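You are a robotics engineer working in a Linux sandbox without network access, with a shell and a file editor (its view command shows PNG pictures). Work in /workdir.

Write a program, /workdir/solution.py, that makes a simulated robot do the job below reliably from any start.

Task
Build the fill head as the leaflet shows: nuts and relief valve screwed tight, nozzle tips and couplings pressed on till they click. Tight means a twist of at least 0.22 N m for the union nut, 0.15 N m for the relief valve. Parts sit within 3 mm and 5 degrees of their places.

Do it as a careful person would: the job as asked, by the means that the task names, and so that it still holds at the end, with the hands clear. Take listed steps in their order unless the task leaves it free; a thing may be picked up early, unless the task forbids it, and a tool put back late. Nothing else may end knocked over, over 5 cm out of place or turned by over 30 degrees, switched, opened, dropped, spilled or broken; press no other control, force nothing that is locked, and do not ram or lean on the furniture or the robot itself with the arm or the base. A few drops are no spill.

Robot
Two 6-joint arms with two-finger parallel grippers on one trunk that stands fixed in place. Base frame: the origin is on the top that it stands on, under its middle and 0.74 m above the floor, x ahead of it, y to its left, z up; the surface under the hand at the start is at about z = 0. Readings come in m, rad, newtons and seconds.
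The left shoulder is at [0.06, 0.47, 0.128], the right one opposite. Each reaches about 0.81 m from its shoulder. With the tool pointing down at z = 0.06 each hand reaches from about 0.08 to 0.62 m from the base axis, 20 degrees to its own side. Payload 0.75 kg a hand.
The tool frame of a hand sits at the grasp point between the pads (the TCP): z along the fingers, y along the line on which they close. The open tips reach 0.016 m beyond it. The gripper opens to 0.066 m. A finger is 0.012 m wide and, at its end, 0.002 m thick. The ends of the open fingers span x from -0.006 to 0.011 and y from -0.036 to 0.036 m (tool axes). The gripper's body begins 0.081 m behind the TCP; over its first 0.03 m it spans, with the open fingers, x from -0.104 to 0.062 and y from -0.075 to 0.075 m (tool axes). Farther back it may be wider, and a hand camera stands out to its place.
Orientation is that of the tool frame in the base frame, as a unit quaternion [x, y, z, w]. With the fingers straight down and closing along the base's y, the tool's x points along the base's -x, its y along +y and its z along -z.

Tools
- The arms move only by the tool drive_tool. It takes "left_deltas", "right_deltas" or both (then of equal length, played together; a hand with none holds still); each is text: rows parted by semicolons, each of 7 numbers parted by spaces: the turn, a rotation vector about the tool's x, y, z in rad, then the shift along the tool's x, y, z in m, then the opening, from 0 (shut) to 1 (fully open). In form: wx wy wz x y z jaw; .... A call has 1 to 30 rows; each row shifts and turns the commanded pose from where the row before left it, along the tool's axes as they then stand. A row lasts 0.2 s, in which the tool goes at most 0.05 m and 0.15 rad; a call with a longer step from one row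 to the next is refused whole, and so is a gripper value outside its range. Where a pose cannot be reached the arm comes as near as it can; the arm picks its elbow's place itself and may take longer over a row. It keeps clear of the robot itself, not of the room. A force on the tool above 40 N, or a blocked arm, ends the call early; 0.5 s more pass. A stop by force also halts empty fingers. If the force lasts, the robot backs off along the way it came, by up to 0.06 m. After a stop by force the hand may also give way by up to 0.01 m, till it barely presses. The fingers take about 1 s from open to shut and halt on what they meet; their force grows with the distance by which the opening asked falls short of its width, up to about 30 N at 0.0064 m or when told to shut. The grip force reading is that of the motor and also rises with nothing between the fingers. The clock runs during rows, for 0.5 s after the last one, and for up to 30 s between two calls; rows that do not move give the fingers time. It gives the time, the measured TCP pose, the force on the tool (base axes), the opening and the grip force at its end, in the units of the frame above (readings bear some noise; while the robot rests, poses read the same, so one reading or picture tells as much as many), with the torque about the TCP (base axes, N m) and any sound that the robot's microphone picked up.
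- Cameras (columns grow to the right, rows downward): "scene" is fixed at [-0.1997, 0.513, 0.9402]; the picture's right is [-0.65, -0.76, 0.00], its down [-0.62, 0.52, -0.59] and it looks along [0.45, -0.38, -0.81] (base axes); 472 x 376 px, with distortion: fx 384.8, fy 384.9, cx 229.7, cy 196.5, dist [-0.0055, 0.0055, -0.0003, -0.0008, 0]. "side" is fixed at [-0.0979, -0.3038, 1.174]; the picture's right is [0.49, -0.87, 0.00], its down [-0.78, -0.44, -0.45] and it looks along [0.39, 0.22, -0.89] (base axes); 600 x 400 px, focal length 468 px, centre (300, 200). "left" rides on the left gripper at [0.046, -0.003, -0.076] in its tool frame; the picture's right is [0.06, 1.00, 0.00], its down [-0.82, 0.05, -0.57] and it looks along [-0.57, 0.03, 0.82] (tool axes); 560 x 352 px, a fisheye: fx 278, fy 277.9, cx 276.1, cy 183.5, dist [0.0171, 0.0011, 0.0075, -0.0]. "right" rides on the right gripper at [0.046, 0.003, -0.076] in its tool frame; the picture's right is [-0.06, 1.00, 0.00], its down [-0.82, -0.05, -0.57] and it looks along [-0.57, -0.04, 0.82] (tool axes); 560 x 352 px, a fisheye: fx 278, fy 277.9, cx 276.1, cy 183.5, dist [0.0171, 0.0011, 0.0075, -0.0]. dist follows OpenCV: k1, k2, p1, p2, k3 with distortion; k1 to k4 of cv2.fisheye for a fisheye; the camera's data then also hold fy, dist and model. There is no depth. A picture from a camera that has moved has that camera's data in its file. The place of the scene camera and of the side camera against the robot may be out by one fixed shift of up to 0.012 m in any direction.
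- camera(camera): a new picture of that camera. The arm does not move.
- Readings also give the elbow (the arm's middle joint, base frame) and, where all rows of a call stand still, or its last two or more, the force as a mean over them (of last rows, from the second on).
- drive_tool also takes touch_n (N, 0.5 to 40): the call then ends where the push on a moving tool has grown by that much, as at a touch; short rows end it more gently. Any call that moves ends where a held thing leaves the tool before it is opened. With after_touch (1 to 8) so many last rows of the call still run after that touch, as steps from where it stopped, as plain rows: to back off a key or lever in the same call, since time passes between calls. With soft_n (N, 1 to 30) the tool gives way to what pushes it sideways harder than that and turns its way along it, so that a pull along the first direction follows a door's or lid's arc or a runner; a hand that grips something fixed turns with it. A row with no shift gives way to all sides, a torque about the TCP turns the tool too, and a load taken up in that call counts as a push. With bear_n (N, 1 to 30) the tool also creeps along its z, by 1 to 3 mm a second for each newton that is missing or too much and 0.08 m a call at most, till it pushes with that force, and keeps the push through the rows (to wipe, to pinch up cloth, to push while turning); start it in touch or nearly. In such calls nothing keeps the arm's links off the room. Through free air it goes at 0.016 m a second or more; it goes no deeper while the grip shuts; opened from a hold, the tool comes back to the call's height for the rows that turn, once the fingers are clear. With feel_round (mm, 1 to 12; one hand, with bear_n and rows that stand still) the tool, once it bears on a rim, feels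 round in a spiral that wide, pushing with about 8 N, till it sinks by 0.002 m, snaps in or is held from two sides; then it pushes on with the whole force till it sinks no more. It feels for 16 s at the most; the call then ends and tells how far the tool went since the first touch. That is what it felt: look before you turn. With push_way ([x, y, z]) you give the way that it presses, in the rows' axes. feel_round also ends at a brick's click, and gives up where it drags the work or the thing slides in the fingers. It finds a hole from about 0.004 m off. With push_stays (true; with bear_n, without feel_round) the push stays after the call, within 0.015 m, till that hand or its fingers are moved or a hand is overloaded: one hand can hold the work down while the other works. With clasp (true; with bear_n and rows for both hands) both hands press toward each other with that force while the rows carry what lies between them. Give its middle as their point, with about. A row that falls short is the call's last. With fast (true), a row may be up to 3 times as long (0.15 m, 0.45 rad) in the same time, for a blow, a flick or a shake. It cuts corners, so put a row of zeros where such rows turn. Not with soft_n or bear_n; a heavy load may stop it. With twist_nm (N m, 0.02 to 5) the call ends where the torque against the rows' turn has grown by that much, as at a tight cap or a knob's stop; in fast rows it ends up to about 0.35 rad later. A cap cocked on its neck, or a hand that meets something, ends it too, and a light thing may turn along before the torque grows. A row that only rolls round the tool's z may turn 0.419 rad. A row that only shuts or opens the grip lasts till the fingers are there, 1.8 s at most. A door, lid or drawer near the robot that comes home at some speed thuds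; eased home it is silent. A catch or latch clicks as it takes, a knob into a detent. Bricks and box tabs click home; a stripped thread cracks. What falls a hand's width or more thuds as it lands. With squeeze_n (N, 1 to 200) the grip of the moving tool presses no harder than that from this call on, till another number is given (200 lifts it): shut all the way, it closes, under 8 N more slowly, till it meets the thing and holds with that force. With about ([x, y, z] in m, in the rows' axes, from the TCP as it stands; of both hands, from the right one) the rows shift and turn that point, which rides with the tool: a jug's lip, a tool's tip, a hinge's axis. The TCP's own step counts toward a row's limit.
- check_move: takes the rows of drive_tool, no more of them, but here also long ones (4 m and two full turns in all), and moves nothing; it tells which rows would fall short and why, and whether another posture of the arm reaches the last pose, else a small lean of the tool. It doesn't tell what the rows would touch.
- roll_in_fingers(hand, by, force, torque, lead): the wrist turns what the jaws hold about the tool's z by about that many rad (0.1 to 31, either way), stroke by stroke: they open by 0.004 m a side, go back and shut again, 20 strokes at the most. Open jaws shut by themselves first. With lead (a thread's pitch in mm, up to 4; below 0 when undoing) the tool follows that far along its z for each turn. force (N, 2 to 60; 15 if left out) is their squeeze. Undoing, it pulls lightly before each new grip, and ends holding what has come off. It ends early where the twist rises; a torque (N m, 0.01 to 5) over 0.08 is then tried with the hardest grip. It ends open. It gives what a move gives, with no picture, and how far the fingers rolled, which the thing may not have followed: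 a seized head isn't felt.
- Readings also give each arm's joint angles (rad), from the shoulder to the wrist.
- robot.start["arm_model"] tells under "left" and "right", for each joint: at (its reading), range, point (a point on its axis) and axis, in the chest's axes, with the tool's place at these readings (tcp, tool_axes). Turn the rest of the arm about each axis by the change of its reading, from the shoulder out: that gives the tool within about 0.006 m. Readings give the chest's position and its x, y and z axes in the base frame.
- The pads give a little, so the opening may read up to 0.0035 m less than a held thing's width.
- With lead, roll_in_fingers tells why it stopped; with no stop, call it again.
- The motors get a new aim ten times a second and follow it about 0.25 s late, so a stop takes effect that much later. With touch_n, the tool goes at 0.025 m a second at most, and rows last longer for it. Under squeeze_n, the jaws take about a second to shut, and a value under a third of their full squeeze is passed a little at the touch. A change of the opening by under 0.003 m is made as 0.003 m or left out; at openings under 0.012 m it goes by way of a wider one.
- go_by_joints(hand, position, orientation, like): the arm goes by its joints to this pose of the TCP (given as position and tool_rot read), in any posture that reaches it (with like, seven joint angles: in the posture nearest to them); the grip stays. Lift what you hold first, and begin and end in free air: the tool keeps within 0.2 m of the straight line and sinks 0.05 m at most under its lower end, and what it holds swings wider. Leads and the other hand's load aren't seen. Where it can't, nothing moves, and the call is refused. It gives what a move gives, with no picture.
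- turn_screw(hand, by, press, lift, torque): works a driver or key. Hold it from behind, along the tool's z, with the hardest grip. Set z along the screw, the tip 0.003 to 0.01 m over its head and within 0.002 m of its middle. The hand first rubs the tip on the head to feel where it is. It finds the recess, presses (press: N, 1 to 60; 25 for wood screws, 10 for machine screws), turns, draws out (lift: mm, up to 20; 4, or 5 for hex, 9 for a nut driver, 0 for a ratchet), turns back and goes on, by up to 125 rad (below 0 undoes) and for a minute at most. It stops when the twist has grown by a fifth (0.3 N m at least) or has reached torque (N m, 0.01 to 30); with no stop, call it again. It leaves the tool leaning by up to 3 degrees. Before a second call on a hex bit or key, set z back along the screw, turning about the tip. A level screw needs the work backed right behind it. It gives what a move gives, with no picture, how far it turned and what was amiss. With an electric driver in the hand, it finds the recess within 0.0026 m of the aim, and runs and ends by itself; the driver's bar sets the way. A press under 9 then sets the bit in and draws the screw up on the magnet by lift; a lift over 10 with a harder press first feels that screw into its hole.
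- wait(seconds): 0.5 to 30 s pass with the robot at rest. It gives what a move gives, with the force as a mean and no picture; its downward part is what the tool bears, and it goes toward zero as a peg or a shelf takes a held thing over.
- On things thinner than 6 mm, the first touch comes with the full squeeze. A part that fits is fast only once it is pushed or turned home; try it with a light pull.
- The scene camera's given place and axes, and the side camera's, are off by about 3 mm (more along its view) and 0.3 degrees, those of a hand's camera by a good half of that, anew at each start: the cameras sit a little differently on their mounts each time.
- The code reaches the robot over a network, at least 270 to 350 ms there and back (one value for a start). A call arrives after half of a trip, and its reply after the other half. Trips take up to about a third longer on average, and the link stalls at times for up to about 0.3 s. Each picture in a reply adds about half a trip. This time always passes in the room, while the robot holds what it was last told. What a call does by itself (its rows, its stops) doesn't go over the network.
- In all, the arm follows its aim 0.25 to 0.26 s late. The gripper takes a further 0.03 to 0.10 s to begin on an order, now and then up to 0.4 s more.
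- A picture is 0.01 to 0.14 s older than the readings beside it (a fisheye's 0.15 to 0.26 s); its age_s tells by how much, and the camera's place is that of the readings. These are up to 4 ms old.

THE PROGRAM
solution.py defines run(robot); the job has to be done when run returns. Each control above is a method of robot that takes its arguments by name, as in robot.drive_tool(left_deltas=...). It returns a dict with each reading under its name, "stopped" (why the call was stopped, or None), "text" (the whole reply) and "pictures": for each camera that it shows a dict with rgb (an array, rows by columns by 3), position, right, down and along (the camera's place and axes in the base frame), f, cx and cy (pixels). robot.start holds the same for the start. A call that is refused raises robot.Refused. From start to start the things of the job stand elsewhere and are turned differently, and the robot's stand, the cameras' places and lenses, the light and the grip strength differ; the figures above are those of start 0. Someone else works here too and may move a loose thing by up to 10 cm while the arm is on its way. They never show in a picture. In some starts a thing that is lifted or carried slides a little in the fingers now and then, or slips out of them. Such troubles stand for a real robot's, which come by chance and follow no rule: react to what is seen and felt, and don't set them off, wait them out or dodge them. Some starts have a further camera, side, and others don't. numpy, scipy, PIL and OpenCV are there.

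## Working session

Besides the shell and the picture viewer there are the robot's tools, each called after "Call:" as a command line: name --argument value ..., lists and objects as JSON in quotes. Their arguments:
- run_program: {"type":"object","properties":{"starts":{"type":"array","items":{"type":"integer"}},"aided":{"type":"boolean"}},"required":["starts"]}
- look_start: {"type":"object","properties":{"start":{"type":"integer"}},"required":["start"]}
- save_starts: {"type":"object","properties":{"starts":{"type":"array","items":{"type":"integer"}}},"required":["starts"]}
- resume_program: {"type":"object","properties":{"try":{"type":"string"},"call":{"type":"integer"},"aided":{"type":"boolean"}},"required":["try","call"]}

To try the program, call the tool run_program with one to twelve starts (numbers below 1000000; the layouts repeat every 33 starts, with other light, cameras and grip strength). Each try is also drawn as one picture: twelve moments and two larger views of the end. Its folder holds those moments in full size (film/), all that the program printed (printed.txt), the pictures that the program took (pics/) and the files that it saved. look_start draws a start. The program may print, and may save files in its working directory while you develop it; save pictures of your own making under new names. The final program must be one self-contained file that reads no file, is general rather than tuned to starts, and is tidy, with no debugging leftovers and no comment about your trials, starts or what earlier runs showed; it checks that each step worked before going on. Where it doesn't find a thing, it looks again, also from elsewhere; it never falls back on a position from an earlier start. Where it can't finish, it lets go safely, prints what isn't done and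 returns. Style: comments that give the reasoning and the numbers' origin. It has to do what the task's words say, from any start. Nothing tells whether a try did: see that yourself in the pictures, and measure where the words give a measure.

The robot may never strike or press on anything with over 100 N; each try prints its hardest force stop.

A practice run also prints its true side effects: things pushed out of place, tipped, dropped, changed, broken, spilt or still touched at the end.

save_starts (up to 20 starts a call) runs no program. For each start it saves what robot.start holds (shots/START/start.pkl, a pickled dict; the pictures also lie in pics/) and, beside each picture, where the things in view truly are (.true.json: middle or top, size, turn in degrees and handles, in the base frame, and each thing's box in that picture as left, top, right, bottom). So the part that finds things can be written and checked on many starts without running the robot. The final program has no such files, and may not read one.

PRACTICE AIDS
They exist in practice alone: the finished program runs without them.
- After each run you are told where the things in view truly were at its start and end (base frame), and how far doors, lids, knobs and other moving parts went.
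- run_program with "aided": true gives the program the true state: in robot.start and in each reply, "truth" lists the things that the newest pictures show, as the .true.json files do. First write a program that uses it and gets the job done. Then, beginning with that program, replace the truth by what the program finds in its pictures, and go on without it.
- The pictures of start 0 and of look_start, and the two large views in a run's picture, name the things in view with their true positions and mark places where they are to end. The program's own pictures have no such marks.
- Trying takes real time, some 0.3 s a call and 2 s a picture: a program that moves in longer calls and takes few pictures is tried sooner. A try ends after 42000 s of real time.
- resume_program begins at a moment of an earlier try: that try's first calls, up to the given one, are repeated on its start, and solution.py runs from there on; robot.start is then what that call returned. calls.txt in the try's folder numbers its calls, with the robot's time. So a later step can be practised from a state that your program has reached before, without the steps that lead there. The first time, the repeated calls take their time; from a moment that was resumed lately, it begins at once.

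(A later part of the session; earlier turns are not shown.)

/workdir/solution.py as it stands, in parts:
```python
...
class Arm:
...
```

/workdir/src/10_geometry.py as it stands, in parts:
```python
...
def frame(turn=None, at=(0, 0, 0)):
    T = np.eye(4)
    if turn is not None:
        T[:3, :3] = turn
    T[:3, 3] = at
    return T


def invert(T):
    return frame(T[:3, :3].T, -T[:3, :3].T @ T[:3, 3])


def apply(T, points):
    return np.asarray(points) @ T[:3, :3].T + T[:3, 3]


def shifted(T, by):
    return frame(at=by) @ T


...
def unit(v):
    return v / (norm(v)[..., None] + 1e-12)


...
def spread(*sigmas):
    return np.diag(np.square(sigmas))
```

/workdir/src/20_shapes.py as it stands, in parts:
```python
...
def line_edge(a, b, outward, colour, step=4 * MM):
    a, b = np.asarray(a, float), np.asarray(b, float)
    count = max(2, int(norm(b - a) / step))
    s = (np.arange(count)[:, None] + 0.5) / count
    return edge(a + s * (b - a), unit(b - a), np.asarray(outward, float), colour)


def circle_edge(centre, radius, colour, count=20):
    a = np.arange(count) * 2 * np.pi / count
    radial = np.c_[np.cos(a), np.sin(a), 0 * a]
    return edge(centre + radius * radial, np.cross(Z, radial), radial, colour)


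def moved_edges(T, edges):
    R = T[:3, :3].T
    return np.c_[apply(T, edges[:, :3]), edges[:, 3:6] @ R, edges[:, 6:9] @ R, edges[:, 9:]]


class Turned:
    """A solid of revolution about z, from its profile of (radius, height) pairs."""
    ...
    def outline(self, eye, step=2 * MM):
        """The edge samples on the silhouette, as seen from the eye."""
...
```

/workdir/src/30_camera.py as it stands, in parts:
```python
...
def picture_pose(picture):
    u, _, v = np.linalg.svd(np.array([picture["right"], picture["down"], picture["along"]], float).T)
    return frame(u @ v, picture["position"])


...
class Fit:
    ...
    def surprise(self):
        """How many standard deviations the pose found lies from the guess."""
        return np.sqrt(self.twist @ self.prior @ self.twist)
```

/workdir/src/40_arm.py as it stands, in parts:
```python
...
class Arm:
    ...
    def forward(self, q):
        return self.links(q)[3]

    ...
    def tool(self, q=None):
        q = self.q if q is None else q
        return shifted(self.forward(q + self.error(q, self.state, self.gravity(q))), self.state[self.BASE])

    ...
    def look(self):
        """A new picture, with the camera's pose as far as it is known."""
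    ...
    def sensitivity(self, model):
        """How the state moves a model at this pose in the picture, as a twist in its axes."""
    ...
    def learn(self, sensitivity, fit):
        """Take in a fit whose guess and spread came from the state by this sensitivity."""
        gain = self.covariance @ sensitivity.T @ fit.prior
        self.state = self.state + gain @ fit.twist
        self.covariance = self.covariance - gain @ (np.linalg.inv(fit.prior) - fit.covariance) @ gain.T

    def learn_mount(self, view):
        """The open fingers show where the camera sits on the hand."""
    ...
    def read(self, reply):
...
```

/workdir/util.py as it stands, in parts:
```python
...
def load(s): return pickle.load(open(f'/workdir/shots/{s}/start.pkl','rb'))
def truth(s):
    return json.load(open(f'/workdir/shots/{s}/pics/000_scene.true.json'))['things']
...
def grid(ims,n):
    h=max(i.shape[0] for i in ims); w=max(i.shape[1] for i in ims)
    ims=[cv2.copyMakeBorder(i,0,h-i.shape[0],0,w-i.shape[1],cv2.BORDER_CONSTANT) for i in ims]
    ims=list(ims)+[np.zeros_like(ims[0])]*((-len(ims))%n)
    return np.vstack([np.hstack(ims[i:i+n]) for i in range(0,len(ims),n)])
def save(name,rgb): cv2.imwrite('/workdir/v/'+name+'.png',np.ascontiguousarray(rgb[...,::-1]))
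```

```bash
cd /workdir && cat util.py && cat a3.py && cat dev.py | head -80 && cat solution.py | tail -60
```

```text
import numpy as np, cv2, pickle, json, os, glob
def load(s): return pickle.load(open(f'/workdir/shots/{s}/start.pkl','rb'))
def truth(s):
    return json.load(open(f'/workdir/shots/{s}/pics/000_scene.true.json'))['things']
def project(p, P):
    P=np.asarray(P,float); sh=P.shape[:-1]; P=P.reshape(-1,3)
    R=np.array([p['right'],p['down'],p['along']],float)
    c=(P-np.array(p['position']))@R.T
    m=p.get('model'); fy=p.get('fy',p['f'])
    if m=='fisheye':
        r=np.hypot(c[:,0],c[:,1])+1e-12; th=np.arctan2(r,c[:,2]); k=p['dist']
        d=th*(1+k[0]*th**2+k[1]*th**4+k[2]*th**6+k[3]*th**8)
        x=c[:,0]/r*d; y=c[:,1]/r*d
    else:
        x=c[:,0]/c[:,2]; y=c[:,1]/c[:,2]
        if m=='radial':
            k1,k2,p1,p2,k3=p['dist']; r2=x*x+y*y; g=1+k1*r2+k2*r2**2+k3*r2**3
            x,y=x*g+2*p1*x*y+p2*(r2+2*x*x), y*g+p1*(r2+2*y*y)+2*p2*x*y
    return np.stack([p['f']*x+p['cx'], fy*y+p['cy']],-1).reshape(sh+(2,))
def topdown(p,z=0.0,x=(-0.1,0.8),y=(-0.8,0.7),res=0.003):
    xs=np.arange(x[1],x[0],-res); ys=np.arange(y[1],y[0],-res)
    X,Y=np.meshgrid(xs,ys,indexing='ij')
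    uv=project(p,np.stack([X,Y,X*0+z],-1)).astype(np.float32)
    return cv2.remap(p['rgb'],uv[...,0],uv[...,1],cv2.INTER_CUBIC)
def grid(ims,n):
    h=max(i.shape[0] for i in ims); w=max(i.shape[1] for i in ims)
    ims=[cv2.copyMakeBorder(i,0,h-i.shape[0],0,w-i.shape[1],cv2.BORDER_CONSTANT) for i in ims]
    ims=list(ims)+[np.zeros_like(ims[0])]*((-len(ims))%n)
    return np.vstack([np.hstack(ims[i:i+n]) for i in range(0,len(ims),n)])
def save(name,rgb): cv2.imwrite('/workdir/v/'+name+'.png',np.ascontiguousarray(rgb[...,::-1]))
from dev import *
import sys
from scipy.optimize import least_squares
C0=np.array([0.308,-0.072,0])
G=dict(hx=.05,hy=.15,H=.04,px=.02,py1=.035,py2=.105,pz=.053,pr=.006,sx=-.03,sy=.07,cr=.0115,cz=.044,zb=0.0)
FM=np.zeros((352,560),np.uint8)
cv2.fillPoly(FM,[np.array([[182,124],[191,150],[136,352],[0,352],[0,190],[25,190]]),np.array([[362,112],[357,142],[425,352],[560,352],[560,160],[520,164]]),np.array([[0,0],[40,0],[0,55]]),np.array([[560,0],[520,0],[560,55]])],1)
def model(g,t):
    t=t-C0; P=[];T=[];O=[];ch=[];pol=[];ID=[]
    def add(p,tt,o,c,pl,i):
        P.append(p);T.append(tt+0*p);O.append(o+0*p);ch.extend([c]*len(p));pol.extend([pl]*len(p));ID.extend([i]*len(p))
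    s=np.linspace(-.97,.97,60)[:,None]
    for sg in (-1,1):
        z=g['zb'] if sg*t[0]>0.05 else g['H']
        add(np.array([sg*g['hx'],0,z])+s*[0,g['hy'],0],np.array([0,1,0.]),np.array([sg,0,0.]),'r',1,0)
        add(np.array([0,sg*g['hy'],g['H']])+s[1::3]*[g['hx'],0,0],np.array([1,0,0.]),np.array([0,sg,0.]),'r',1,1)
    a=np.linspace(0,2*np.pi,16,endpoint=False); rad=np.stack([np.cos(a),np.sin(a),0*a],1); tan=np.stack([-np.sin(a),np.cos(a),0*a],1)
    for y in (-g['py2'],-g['py1'],g['py1'],g['py2']):
        c=np.array([g['px'],y,g['pz']])
        if unit(t-np.array([.02,y,.053]))[2]>0.75: add(c+rad*g['pr'],tan,rad,'lum',-1,2)
    c=np.array([g['sx'],g['sy'],g['cz']]); v=t-np.array([-.03,.07,.04]); m=rad@unit(v*[1,1,0])>-0.5
    p=c+rad*g['cr']; p[:,2]=np.where(rad@v>0,g['H'],g['cz'])
    add(p[m],tan[m],rad[m],'lum',-1,3)
    return np.vstack(P)+C0,np.vstack(T),np.vstack(O),np.array(ch),np.array(pol),np.array(ID)
def vis(a):
    i=np.clip(np.round(a).astype(int),0,[559,351]); return (a[:,0]>4)&(a[:,0]<555)&(a[:,1]>4)&(a[:,1]<347)&(FM[i[:,1],i[:,0]]==0)
def mv(R,t,x):
    c=t+R[:,2]*0.1; D=Rot.from_rotvec(x[:3]).as_matrix(); return D@R,c+D@(t-c)+x[3:]
def icp(cam,R,t,rngs):
    for rng in rngs:
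        P,T,O,ch,pol,ID=model(G,t); a,n=normals(cam,P,T,O,R,t); m=vis(a); P,a,n,ch,pol=P[m],a[m],n[m],ch[m],pol[m]
        if len(P)<10: return R,t,0,None
        off,c=search(cam,a,n,ch,pol,rng); J=np.stack([((cam.proj(P,*mv(R,t,e*1e-5))-a)*n).sum(1)/1e-5 for e in np.eye(6)],1)
        x=np.zeros(6); w0=(c>4)*1.0
        for k in range(6):
            r=off-J@x; w=w0/(1+(r/(max(0.4,rng/(3+k))))**2)**2
            x=np.linalg.solve(J.T@(J*w[:,None])+np.diag([1/.1**2]*3+[1/.02**2]*3),J.T@(w*off))
        R,t=mv(R,t,x)
    r=off-J@x; good=(abs(r)<1)&(c>4)
    return R,t,good.sum(),(t.copy(),m,a+n*off[:,None],n,good,np.sqrt(np.mean(r[good]**2)))
if __name__=='__main__':
  out={}
  V=[]
  for run in sys.argv[1:]:
    L=[e for e in pickle.load(open(run+'/log.pkl','rb')) if e['kind']=='pic']; rng=np.random.default_rng(0)
    for i,e in enumerate(L):
        cam=Cam(e['pic']); best=None
        for k in range(6):
            R,t=mv(cam.R,cam.t,rng.normal(0,1,6)*([.03]*3+[.004]*3)*(k>0))
            r=icp(cam,R,t,[24,16,10,6,4,3])
            if best is None or r[2]>best[2]: best=r
        V.append(dict(run=run,i=i,e=e,cam=cam,R=best[0],t=best[1]))
        e['pic']['rgb']=None; cam.ch={k:cam.ch[k] for k in ('r','lum')}
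  for it in range(5):
    keys=[k for k in G if k not in('hy','zb')]; S=np.zeros((len(keys),)*2); b=np.zeros(len(keys))
    for v in V:
        cam=v['cam']; v['R'],v['t'],v['n'],d=icp(cam,v['R'],v['t'],[4,3,3]); t0,m,y,n,good,v['rms']=d; v['frac']=good.mean(); v['d']=d
        P,T,O,ch,pol,ID=model(G,v['t'])
        if len(P)!=len(m) or v['frac']<0.6: continue
        f=lambda g,x:((cam.proj(model(g,v['t'])[0][m],*mv(v['R'],v['t'],x))-y)*n).sum(1)[good]
        r=f(G,np.zeros(6)); Jp=np.stack([(f(G,e*1e-5)-r)/1e-5 for e in np.eye(6)],1); Jg=np.stack([(f({**G,k:G[k]+1e-5},np.zeros(6))-r)/1e-5 for k in keys],1)
        Q=np.linalg.qr(Jp)[0]; Jg-=Q@(Q.T@Jg); S+=Jg.T@Jg; b-=Jg.T@r
    d=np.linalg.solve(S+np.eye(len(keys))*1e4,b)
    for k,x in zip(keys,d): G[k]+=x
    print({k:round(float(x*1e3),2) for k,x in G.items()},np.median([v['rms'] for v in V]),np.median([v['frac'] for v in V]))
  pickle.dump([{k:v[k] for k in('run','i','e','R','t','n','frac','rms')} for v in V],open('poses.pkl','wb'))
  ims=[]
  for v in V[:64:8]:
    im=cv2.resize(v['cam'].rgb,None,fx=1,fy=1); t0,m,y,n,good,_=v['d']
    for p,g in zip(y,good): cv2.circle(im,tuple(np.round(p).astype(int)),1,(0,255,0) if g else (255,0,0),-1)
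    ims.append(im[:300,40:520])
  save('m',grid(ims,4))
import numpy as np, cv2, pickle, json
from scipy.spatial.transform import Rotation as Rot
from util import grid, save
from kin0 import *
np.set_printoptions(linewidth=200,suppress=True,precision=4)
def orth(R):
    u,_,v=np.linalg.svd(R); return u@v
class Cam:
    def __init__(s,p):
        s.p=p; s.R=orth(np.array([p['right'],p['down'],p['along']],float).T); s.t=np.array(p['position'],float)
        s.rgb=p['rgb']; f=s.rgb.astype(np.float32); r,g,b=f[...,0],f[...,1],f[...,2]
        s.ch={'r':r,'lum':f.mean(2),'warm':r-b,'blue':b-r,'notgreen':(r+b)/2-g}
    def pc(s,c):
        p=s.p; r=np.hypot(c[...,0],c[...,1])+1e-12; th=np.arctan2(r,c[...,2]); k=p['dist']; t2=th*th
        d=th*(1+t2*(k[0]+t2*(k[1]+t2*(k[2]+t2*k[3]))))/r
        return np.stack([p['f']*c[...,0]*d+p['cx'],p['fy']*c[...,1]*d+p['cy']],-1)
    def proj(s,P,R=None,t=None):
        R=s.R if R is None else R; t=s.t if t is None else t
        return s.pc((P-t)@R)
def samp(im,uv):
    sh=uv.shape[:-1]; u=uv.astype(np.float32).reshape(sh[0],-1,2)
    return cv2.remap(im,u[...,0],u[...,1],cv2.INTER_LINEAR,borderMode=cv2.BORDER_REPLICATE).reshape(sh)
def unit(v): return v/(np.linalg.norm(v,axis=-1,keepdims=True)+1e-12)
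def normals(cam,P,T,O,R,t):
    a=cam.proj(P,R,t); tt=unit(cam.proj(P+T*1e-4,R,t)-a); n=np.stack([-tt[:,1],tt[:,0]],1)
    o=cam.proj(P+O*1e-4,R,t)-a
    return a,n*np.sign((n*o).sum(1,keepdims=True))
def search(cam,a,n,chn,pol,rng):
    s=np.arange(-rng-1,rng+1.01,0.5); uv=a[:,None]+n[:,None]*s[None,:,None]; tt=np.stack([-n[:,1],n[:,0]],1)[:,None]
    v=np.zeros(uv.shape[:2],np.float32)
    for c in set(chn):
        m=chn==c; v[m]=sum(samp(cam.ch[c],uv[m]+k*tt[m]) for k in (-1,0,1))/3
    g=(v[:,:-2]-v[:,2:])*pol[:,None]; s=s[1:-1]
    g=cv2.GaussianBlur(g.astype(np.float32),(5,1),1.0)
    i=np.argmax((g*np.exp(-0.5*(s/(rng*0.8))**2))[:,1:-1],1)+1; k=np.arange(len(a))
    for _ in range(2): i=np.clip(i+(g[k,i+1]>g[k,i])-1*(g[k,i-1]>g[k,i]),1,len(s)-2)
    l,c,r=g[k,i-1],g[k,i],g[k,i+1]
    off=s[i]+0.5*np.clip(0.5*(l-r)/np.minimum(l-2*c+r,-1e-6),-1,1)
    return off,c
    L=np.linalg.norm(UP); b=np.arctan2(UP[0],UP[2])
    c=(d*d-L*L-FORE**2)/(2*L*FORE)
    if abs(c)>1: return None
    e=np.arccos(c); q1=np.arctan2(r,w[2])-np.arctan2(FORE*np.sin(e),L+FORE*c)-b; q2=e+b
    M=(rz(q0)@ry(q1+q2)).T@R
    q4=np.arccos(np.clip(M[2,2],-1,1)); q3=np.arctan2(M[1,2],M[0,2]); q5=np.arctan2(M[2,1],-M[2,0])
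    return np.array([q0,q1,q2,q3,q4,q5])
class Arm:
    def __init__(s,robot,name,log):
        s.r=robot; s.n=name; s.log=log; s.take(robot.start); s.p=s.mp.copy(); s.R=s.mR.copy(); s.jaw=1.0; s.qc=ik(name,s.p,s.R)
    def take(s,o):
        s.o=o; s.mp=np.array(o[s.n+'_position']); s.mR=Rot.from_quat(o[s.n+'_tool_rot']).as_matrix(); s.q=ik(s.n,s.mp,s.mR)
    def goq(s,q,jaw=None,hold=0,v=0.04,w=0.12,**kw):
        jaw=s.jaw if jaw is None else jaw
        p,R=fk(s.n,q); n=1
        while True:
            rows=[]; pc,Rc=s.p,s.R
            for i in range(1,n+1):
                pn,Rn=fk(s.n,s.qc+(q-s.qc)*i/n)
                rows.append(np.r_[Rot.from_matrix(Rc.T@Rn).as_rotvec(),Rc.T@(pn-pc),jaw]); pc,Rc=pn,Rn
            if max(np.linalg.norm(r[:3]) for r in rows)<w and max(np.linalg.norm(r[3:6]) for r in rows)<v: break
            n+=1
        rows+=[[0]*6+[jaw]]*hold
        for i in range(0,len(rows),30):
            o=s.r.drive_tool(**{s.n+'_deltas':';'.join(' '.join('%.7f'%x for x in r) for r in rows[i:i+30])},**kw)
        s.p=p; s.R=R; s.jaw=jaw; s.qc=np.array(q); s.take(o)
        s.log.append(dict(kind='move',arm=s.n,qc=s.qc,n=len(rows),o={k:v for k,v in o.items() if k!='truth'}))
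        if o['stopped'] or not o['text'].startswith('t:'): print(o['stopped'],o['text'][:300])
        return o
    def go(s,p,R,**kw):
        q=ik(s.n,np.array(p,float),R)
        if q is None: print('no ik',p); return None
        return s.goq(q,**kw)
    def shot(s,c=None,tag=''):
        o=s.r.camera(camera=c or s.n); s.log.append(dict(kind='pic',arm=s.n,cam=c or s.n,pic=o['pictures'][c or s.n],o=s.o,qc=s.qc,truth=o.get('truth'),tag=tag)); return o
def run(robot):
    log=[]; rng=np.random.default_rng(2)
    np.set_printoptions(precision=1,suppress=True,linewidth=200)
    for n,sg in (('right',-1),('left',1)):
        a=Arm(robot,n,log)
        a.go([0.3,sg*0.4,0.25],DOWN)
        o=robot.go_by_joints(hand=n,position=list(a.p),orientation=list(Rot.from_matrix(a.R).as_quat())); a.take(o); k=0
        while k<14:
            p=np.array([rng.uniform(0.2,0.42),sg*rng.uniform(-0.05,0.5),rng.uniform(0.18,0.22)]); az=np.arctan2(p[1]-sg*0.47,p[0]-0.06)
            R=rz(az+rng.uniform(-.6,.6))@ry(-rng.uniform(-0.2,1.1))@DOWN; q=ik(n,p,R)
            if q is None or q[2]<0.35 or q[2]>2.7 or abs(q[4])<0.4 or abs(q[3])>1.4 or q[4]>2.1 or q[1]<-1: continue
            k+=1; a.goq(q,hold=2)
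            for j in range(4): a.goq(q+rng.normal(0,0.025,6),hold=2)
        if n=='left': break
        az=np.arctan2(0.47-0.2,0.25); R=rz(az)@DOWN
        a.go([0.3,-0.2,0.15],R,jaw=0.); a.go([0.3,-0.2,0.075],R)
        def show(t):
            o=a.o; q=a.q; print(t,'p',a.mp*1e3,'q-qc',(q-a.qc)*1e3,'F',o[n+'_force'],'tau',np.round(jac(n,q).T@np.r_[o[n+'_force'],o[n+'_moment']],2).tolist(),o['stopped'])
        for z in np.arange(0.065,-0.02,-0.008): a.go([0.3,-0.2,z],R,hold=1); show(round(z*1e3))
        a.go([0.3,-0.2,0.1],R,hold=1); show('up')
        a.go([0.3,-0.2,0.0],R,touch_n=4); show('touch'); print(a.o['text'][:400])
        a.goq(a.qc,hold=1); show('stay')
        a.go([0.3,-0.2,0.05],R,hold=1); show('up50')
        a.go([0.3,-0.2,0.2],R,jaw=1.); a.go([0.3,-0.47,0.25],DOWN)
    pickle.dump(log,open('log.pkl','wb'))
```

View /workdir/start0/pics/000_side.png

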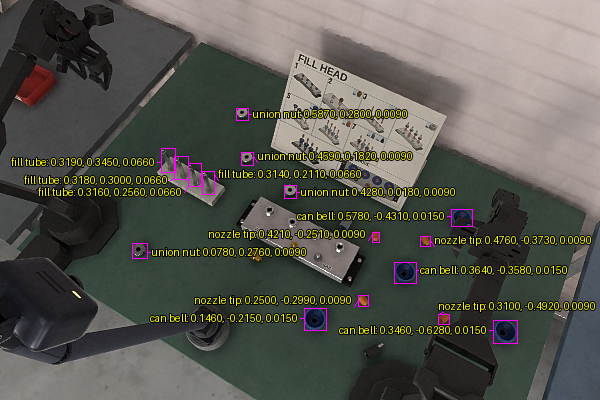

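View /workdir/start0/pics/000_scene.png

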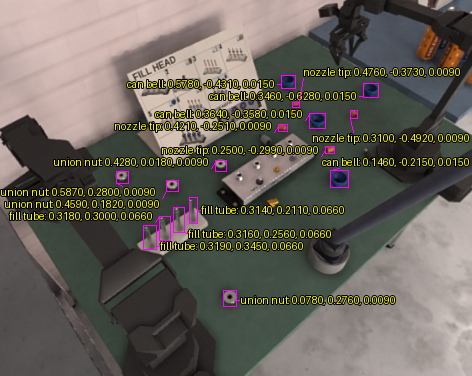

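```bash
cd /workdir && python -c "
import pickle,cv2,numpy as np
from util import *
L=[e for e in pickle.load(open('runs/005_start0/log.pkl','rb')) if e['kind']=='pic']
print(len(L),L[0].keys(),L[0]['pic'].keys())
save('m',grid([L[i]['pic']['rgb'] for i in (3,12,20,30,40,55)],2))
"; ls runs runs/003* runs/004*; ls v
```

```text
64 dict_keys(['kind', 'arm', 'cam', 'pic', 'o', 'qc', 'truth', 'tag']) dict_keys(['position', 'right', 'down', 'along', 'f', 'cx', 'cy', 'fy', 'dist', 'model', 'age_s', 'rgb'])
runs:
003_start0
004_start0
004_start4
005_start0
005_start33
005_start66
006_start0
007_start0

runs/003_start0:
calls.txt
film
film.png
log.pkl
pics
printed.txt
solution.py

runs/004_start0:
calls.txt
film
film.png
log.pkl
pics
printed.txt
solution.py

runs/004_start4:
calls.txt
film
film.png
log.pkl
pics
printed.txt
solution.py
m.png
m1.png
m2.png
scene0.png
side0.png
```

View /workdir/v/m.png

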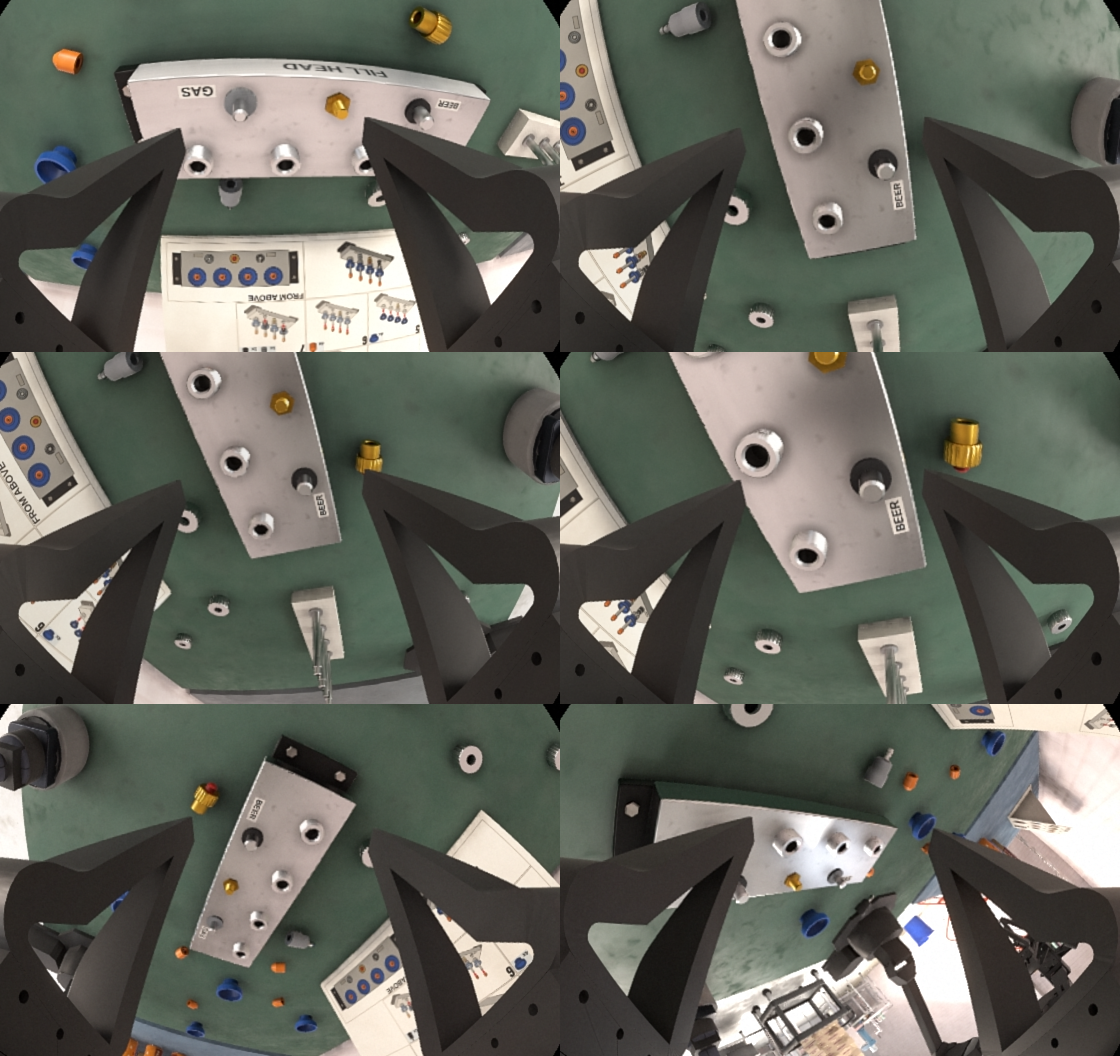

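```bash
cd /workdir && cat > src/25_things.py <<'EOF'
# --------------------------------------------------------------------------
# The things of the job. A part's z runs along its axis, from the end that
# goes on first. The manifold's origin is on the table, under its middle.
# --------------------------------------------------------------------------

PLATE_TOP = 43 * MM
PLATE = Box((-50, -150, 15), (50, 150, 43))
BRACKETS = Box((-50, -178, 0), (50, 178, 15))
PORT_PLACES = [np.array([22, y, 43]) * MM for y in (105, 35, -35, -105)]
BEER_PLACE, STUD_PLACE, GAS_PLACE = (np.array([-29, y, 43]) * MM for y in (70, 0, -70))
PORT = Turned([(12, 0), (12, 14.5)])
STUD = Turned([(10, 0), (10, 4), (5, 4), (5, 19)], WARM)
COLLAR = Turned([(11, 0), (11, 5)], DARK)
POST = Turned([(11, 0), (11, 5), (6, 5), (6, 24)])


def manifold_edges(eye):
    """The plate's outline, the ports' dark holes and the black collar, in the manifold's axes."""
    (x, y, top), bottom = PLATE.high, PLATE.low[2]
    found = []
    for side in (1, -1):
        # A side face that shows may look like the top or mirror the table, so either of its
        # edges may be the clear one; seen at a graze the two can't be told apart.
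        graze = (side * eye[0] - x) / eye[2]
        for z in (top,) if graze < 0.01 else () if graze < 0.12 else (top, bottom):
            found.append(line_edge((side * x, -y, z), (side * x, y, z), side * X, BRIGHT, 5 * MM))
        found.append(line_edge((-x, side * y, top), (x, side * y, top), side * Y, BRIGHT, 4 * MM))
    for place in PORT_PLACES:
        if unit(eye - place)[2] > 0.75:      # from lower down the hole's bright wall fills it
            found.append(circle_edge(place + 13 * MM * Z, 6.25 * MM, DARK, 16))
    found.append(moved_edges(frame(at=BEER_PLACE), COLLAR.outline(eye - BEER_PLACE, 3 * MM)))
    return np.vstack(found)


class Body:
    """A shape at a pose in the room."""

    def __init__(self, shape, pose):
        self.shape, self.pose = shape, pose

    def blocks(self, eye, points, grow=0.0):
        back = invert(self.pose)
        return self.shape.blocks(apply(back, eye), apply(back, points), grow)

    def distance(self, points):
        return self.shape.distance(apply(invert(self.pose), points))


def unhidden(edges_from, pose, bodies, grow=1.5 * MM):
    """The edges of a model at this pose, less those behind or right beside these bodies."""
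    def visible(eye):
        edges = edges_from(eye)
        eye, points = apply(pose, eye), apply(pose, edges[:, :3])
        points = points + unit(eye - points) * 3 * grow
        hidden = np.zeros(len(edges), bool)
        for body in bodies:
            hidden |= body.blocks(eye, points, grow)
        return edges[~hidden]
    return visible
EOF
cat > build.sh <<'EOF'
#!/bin/bash
# usage: build.sh [experiment.py]  -> solution.py (src + experiment) and lib.py (src only)
cd /workdir
python - "$@" <<'PY'
import glob,sys
t="\n\n".join(open(f).read().strip("\n")+"\n" for f in sorted(glob.glob("src/*.py")))
open("lib.py","w").write(t)
for f in sys.argv[1:]: t+="\n\n"+open(f).read()
open("solution.py","w").write(t)
PY
python -m py_compile solution.py
EOF
chmod +x build.sh; cp solution.py old_press.py; ./build.sh
cat > t1.py <<'EOF'
from lib import *
import pickle,sys,time,util
np.set_printoptions(linewidth=200,suppress=True,precision=2)
run=sys.argv[1]; s=int(run.split('start')[1])
L=[e for e in pickle.load(open(run+'/log.pkl','rb')) if e['kind']=='pic']
class R:
    start=util.load(s%33)
    def camera(self,camera): return {'pictures':{camera:self.e['pic']}}
r=R(); M=frame(at=(0.31,-0.08,0)); ims=[]
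for side in ('right','left'):
    E=[e for e in L if e['arm']==side]
    a=Arm(r,side); o=E[0]['o']; a.read(o); a.given_mount=invert(a.forward(a.q))@picture_pose(E[0]['pic'])
    for i,e in enumerate(E):
        r.e=e; a.read(e['o']); t=time.time(); v=a.look()
        if i==0: print('mount',a.learn_mount(v),a.state[a.MOUNT]*1e3)
        S=a.sensitivity(M); C=S@a.covariance@S.T+spread(*[3e-4]*3,*[1e-4]*3)
        bodies=[Body(PORT,shifted(M,p)) for p in []]+[Body(POST,shifted(M,GAS_PLACE))]
        f=Fit(v,invert(v.pose)@M,C,unhidden(manifold_edges,M,bodies))
        tcp0=a.tool()[:3,3]
        if f.share>0.5: a.learn(S,f)
        print(side,i,f.matched,'%.2f %.1f'%(f.share,f.surprise()),'tcp jump',(a.tool()[:3,3]-tcp0)*1e3,'%.2fs'%(time.time()-t))
        if i%8==0 and f.matched:
            im=e['pic']['rgb'].copy()
            for u,w,g in f.samples: cv2.circle(im,(int(round(u)),int(round(w))),1,(0,255,0) if g else (255,0,0),-1)
            ims.append(im[:300,40:520])
    print(a.state*1e3)
util.save('m',util.grid(ims,4))
EOF
python t1.py runs/005_start0
```

```text
mount True [-4.68 -0.05 -0.1   1.51  0.66  2.66]
right 0 171 0.97 1.2 tcp jump [-0.74 -0.42 -3.45] 0.13s
right 1 176 0.96 0.7 tcp jump [-0.08 -0.93 -0.25] 0.08s
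right 2 103 0.98 0.9 tcp jump [ 0.31  0.15 -0.19] 0.08s
right 3 181 0.93 1.3 tcp jump [-0.12  0.16 -0.9 ] 0.09s
right 4 202 0.97 0.6 tcp jump [-0.66  0.05 -0.03] 0.09s
right 5 112 0.95 0.9 tcp jump [ 0.2   0.37 -0.52] 0.09s
right 6 165 0.93 0.6 tcp jump [-0.34 -0.22  0.21] 0.09s
right 7 190 0.97 0.7 tcp jump [ 0.18  0.38 -0.15] 0.08s
right 8 146 0.92 0.4 tcp jump [-0.35 -0.01 -0.04] 0.07s
right 9 233 0.98 0.5 tcp jump [ 0.24 -0.01  0.25] 0.08s
right 10 196 0.98 0.4 tcp jump [-0.16 -0.04 -0.14] 0.08s
right 11 165 0.96 0.8 tcp jump [-0.66 -0.11  0.31] 0.07s
right 12 174 0.93 0.7 tcp jump [-0.13 -0.4   0.34] 0.10s
right 13 136 0.83 1.1 tcp jump [ 0.26 -0.66 -0.63] 0.08s
right 14 209 0.97 0.5 tcp jump [-0.21  0.1   0.08] 0.08s
right 15 248 0.98 0.3 tcp jump [-0.07 -0.07  0.01] 0.08s
right 16 209 0.98 0.4 tcp jump [0.02 0.34 0.05] 0.08s
right 17 135 0.88 1.1 tcp jump [ 1.01 -0.04  0.18] 0.07s
right 18 205 0.93 0.5 tcp jump [-0.28  0.06 -0.23] 0.08s
right 19 139 0.93 0.7 tcp jump [-0.06 -0.34  0.34] 0.08s
right 20 174 0.95 0.5 tcp jump [-0.24  0.23 -0.27] 0.08s
right 21 197 0.97 0.8 tcp jump [-0.42  0.45 -0.31] 0.09s
right 22 156 0.96 0.4 tcp jump [ 0.13 -0.09  0.16] 0.08s
right 23 217 0.96 0.3 tcp jump [-0.17  0.04 -0.05] 0.09s
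right 24 158 0.91 0.6 tcp jump [-0.13 -0.28 -0.5 ] 0.08s
right 25 147 0.93 0.9 tcp jump [-0.32 -0.62  0.26] 0.09s
right 26 165 0.69 0.6 tcp jump [0.01 0.3  0.2 ] 0.09s
right 27 104 0.96 1.1 tcp jump [ 0.44 -0.4   0.15] 0.08s
right 28 146 0.97 0.8 tcp jump [ 0.11 -0.67  0.11] 0.08s
right 29 102 0.91 1.6 tcp jump [ 0.07  0.22 -0.79] 0.09s
right 30 139 0.95 0.5 tcp jump [-0.19 -0.2  -0.08] 0.08s
right 31 156 0.71 1.1 tcp jump [ 0.61 -0.48 -0.04] 0.09s
[  6.79   2.46  -1.75 -25.04  22.47 -41.06   0.09   0.12   0.73   0.72   1.36   2.88   2.37  -0.69  -3.81  -1.14  -0.37   1.64   0.64   2.66  -0.35   0.33   0.14  -3.85   1.52  -0.39]
mount True [-2.08 -0.35 -2.8  -2.49  1.6   0.76]
left 0 161 0.94 1.1 tcp jump [-2.89 -3.48  2.14] 0.13s
left 1 207 0.92 1.1 tcp jump [ 0.9  -0.35 -0.18] 0.09s
left 2 111 0.80 2.3 tcp jump [-0.14  1.32  1.55] 0.11s
left 3 189 0.92 0.7 tcp jump [ 0.67 -0.    0.07] 0.12s
left 4 208 0.95 0.9 tcp jump [-0.38 -0.24 -0.63] 0.09s
left 5 185 0.95 0.9 tcp jump [-0.24  0.24  0.33] 0.09s
left 6 170 0.81 1.4 tcp jump [-0.12  1.2   0.24] 0.09s
left 7 114 0.91 1.6 tcp jump [-1.69 -0.52 -0.6 ] 0.09s
left 8 167 0.98 0.6 tcp jump [-0.29 -0.4  -0.24] 0.08s
left 9 170 0.89 1.1 tcp jump [-0.44 -0.45 -0.01] 0.10s
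left 10 223 0.92 0.8 tcp jump [ 0.37 -0.09 -0.4 ] 0.09s
left 11 141 0.75 1.0 tcp jump [-0.21 -0.12 -0.29] 0.09s
left 12 144 0.88 0.8 tcp jump [ 0.04 -0.16  0.08] 0.08s
left 13 163 0.99 1.1 tcp jump [-0.14  0.09 -0.01] 0.09s
left 14 153 0.89 0.8 tcp jump [ 0.03 -0.37 -0.05] 0.08s
left 15 199 0.77 0.9 tcp jump [-0.54 -0.57 -0.04] 0.09s
left 16 211 0.98 0.8 tcp jump [ 0.07 -0.37 -0.34] 0.08s
left 17 182 0.98 0.9 tcp jump [ 0.5  -0.25  0.  ] 0.09s
left 18 210 0.98 0.8 tcp jump [-0.44 -0.34 -0.16] 0.08s
left 19 165 0.79 0.5 tcp jump [-0.13  0.33 -0.24] 0.09s
left 20 131 0.75 0.7 tcp jump [ 0.28 -0.18  0.44] 0.08s
left 21 208 0.98 0.8 tcp jump [-0.38 -0.21 -0.09] 0.08s
left 22 205 0.93 0.5 tcp jump [ 0.32 -0.03  0.04] 0.08s
left 23 143 0.75 0.9 tcp jump [-0.43  0.43 -0.  ] 0.08s
left 24 194 0.97 1.1 tcp jump [-0.07 -0.64 -0.08] 0.08s
left 25 161 0.88 0.8 tcp jump [0.28 0.13 0.35] 0.08s
left 26 273 0.95 0.6 tcp jump [ 0.35 -0.15 -0.06] 0.09s
left 27 234 0.95 0.6 tcp jump [ 0.31 -0.07 -0.19] 0.08s
left 28 222 0.85 0.6 tcp jump [-0.06 -0.47 -0.02] 0.08s
left 29 145 0.96 0.5 tcp jump [ 0.07  0.17 -0.05] 0.07s
left 30 192 0.97 1.0 tcp jump [-0.39 -0.12  0.23] 0.08s
left 31 157 0.98 0.6 tcp jump [0.45 0.04 0.05] 0.08s
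[  9.89  -0.89  -1.06 -39.1  -19.74  38.37  -0.09  -0.49   2.26   1.74  -0.19  -2.82   2.41  -0.25  -1.85  -1.54  -3.29  -2.42   1.71   1.02   0.22  -0.2    0.12   1.01  -1.11  -0.41]
```

```bash
cd /workdir && python -c "
import util,numpy as np,cv2,json
im=np.full((420,860,3),255,np.uint8)
P=lambda x,y:(int(430-y*550),int(400-x*550))
col={'fill tube':(0,150,0),'union nut':(100,100,100),'can bell':(0,0,255),'nozzle tip':(255,128,0)}
D={}
for s in range(33):
    seen={}
    for c in ('scene','side','left','right'):
        for t in json.load(open(f'shots/{s}/pics/000_{c}.true.json'))['things']:
            p=t.get('middle') or t.get('top'); seen[tuple(p)]=t
    for p,t in seen.items():
        n=t.get('name') or t.get('thing'); D.setdefault(n,[]).append(p); cv2.circle(im,P(*p[:2]),3,col[n],-1)
    if s==0: print(t)
for n,v in D.items(): v=np.array(v); print(n,len(v),v.min(0),v.max(0))
for y in (-.47,.47):
    cv2.circle(im,P(.06,y),30,(0,0,0),1); cv2.circle(im,P(.06,y),int(.59*550),(200,200,200),1)
cv2.circle(im,P(0,0),20,(0,0,0),1)
util.save('m',im)
"
```

```text
Traceback (most recent call last):
  File "<string>", line 11, in <module>
    p=t.get('middle') or t.get('top'); seen[tuple(p)]=t
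                                            ~~~~~^^^
TypeError: 'NoneType' object is not iterable
```

View /workdir/v/m.png

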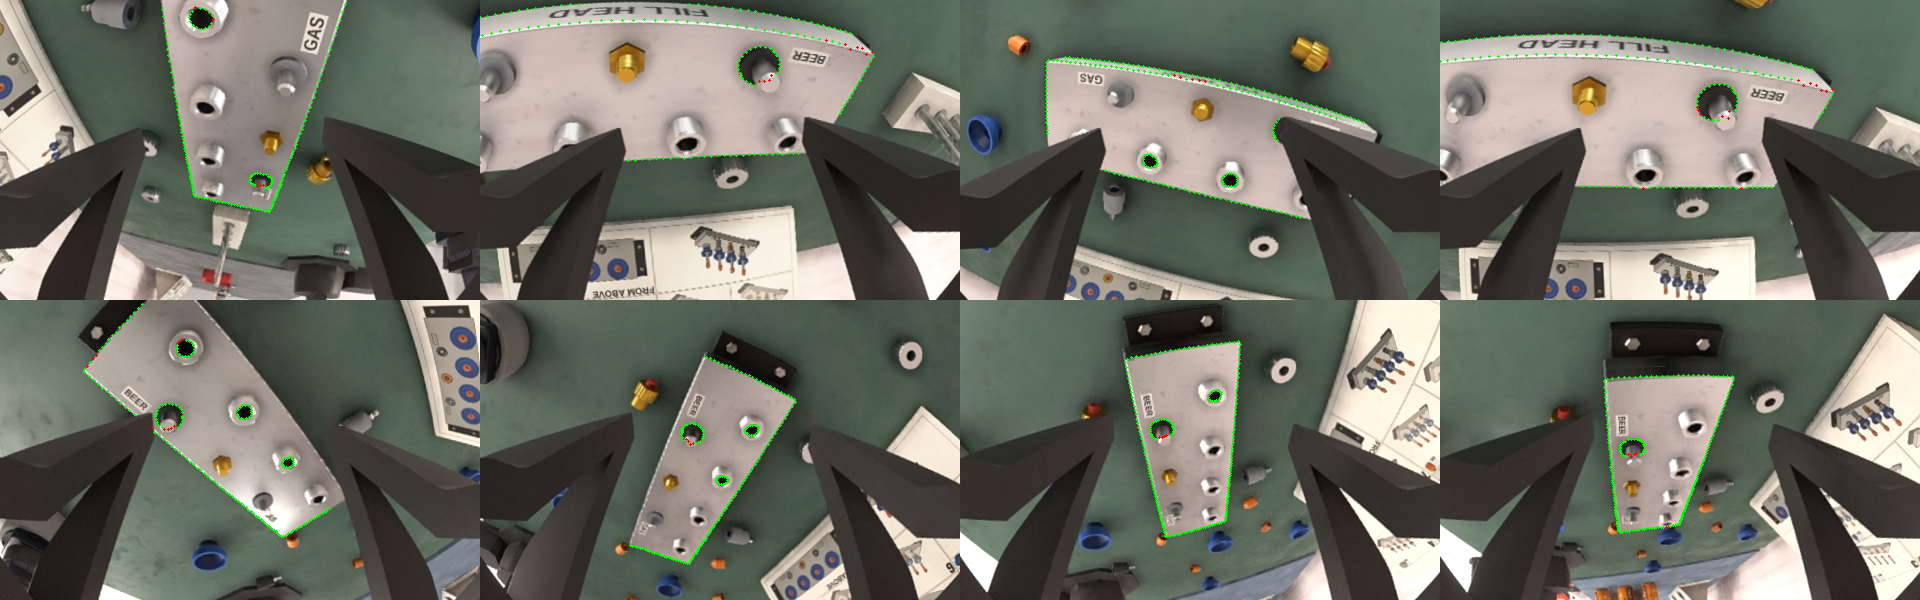

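```bash
cd /workdir && python -c "
import util,numpy as np,cv2,json
im=np.full((420,860,3),255,np.uint8)
P=lambda x,y:(int(430-y*550),int(400-x*550))
col={'fill tube':(0,150,0),'union nut':(100,100,100),'can bell':(0,0,255),'nozzle tip':(255,128,0)}
D={}
print(util.truth(0)[0])
k=[k for k,v in util.truth(0)[0].items() if isinstance(v,list) and len(v)==3][0]; kn=[k for k,v in util.truth(0)[0].items() if isinstance(v,str)][0]
for s in range(33):
    seen={}
    for c in ('scene','side','left','right'):
        for t in json.load(open(f'shots/{s}/pics/000_{c}.true.json'))['things']:
            p=t[k]; seen[tuple(p)]=t
    for p,t in seen.items():
        n=t[kn]; D.setdefault(n,[]).append(p); cv2.circle(im,P(*p[:2]),3,col[n],-1)
for n,v in D.items(): v=np.array(v); print(n,len(v),v.min(0),v.max(0))
for y in (-.47,.47):
    cv2.circle(im,P(.06,y),30,(0,0,0),1); cv2.circle(im,P(.06,y),int(.59*550),(200,200,200),1)
cv2.circle(im,P(0,0),20,(0,0,0),1)
util.save('m',im)
"
```

```text
{'name': 'fill tube', 'centre': [0.319, 0.345, 0.066], 'size': [0.021, 0.021, 0.112], 'yaw': -92.0, 'tilt': 0, 'foot_top_z': [0.01, 0.122], 'box': [143, 225, 156, 249]}
fill tube 132 [0.173 0.079 0.066] [0.497 0.479 0.066]
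can bell 132 [ 0.038 -0.628  0.015] [0.639 0.124 0.015]
union nut 132 [-0.029 -0.147  0.009] [0.598 0.49  0.009]
nozzle tip 132 [ 0.08  -0.551  0.009] [ 0.609 -0.006  0.009]
```

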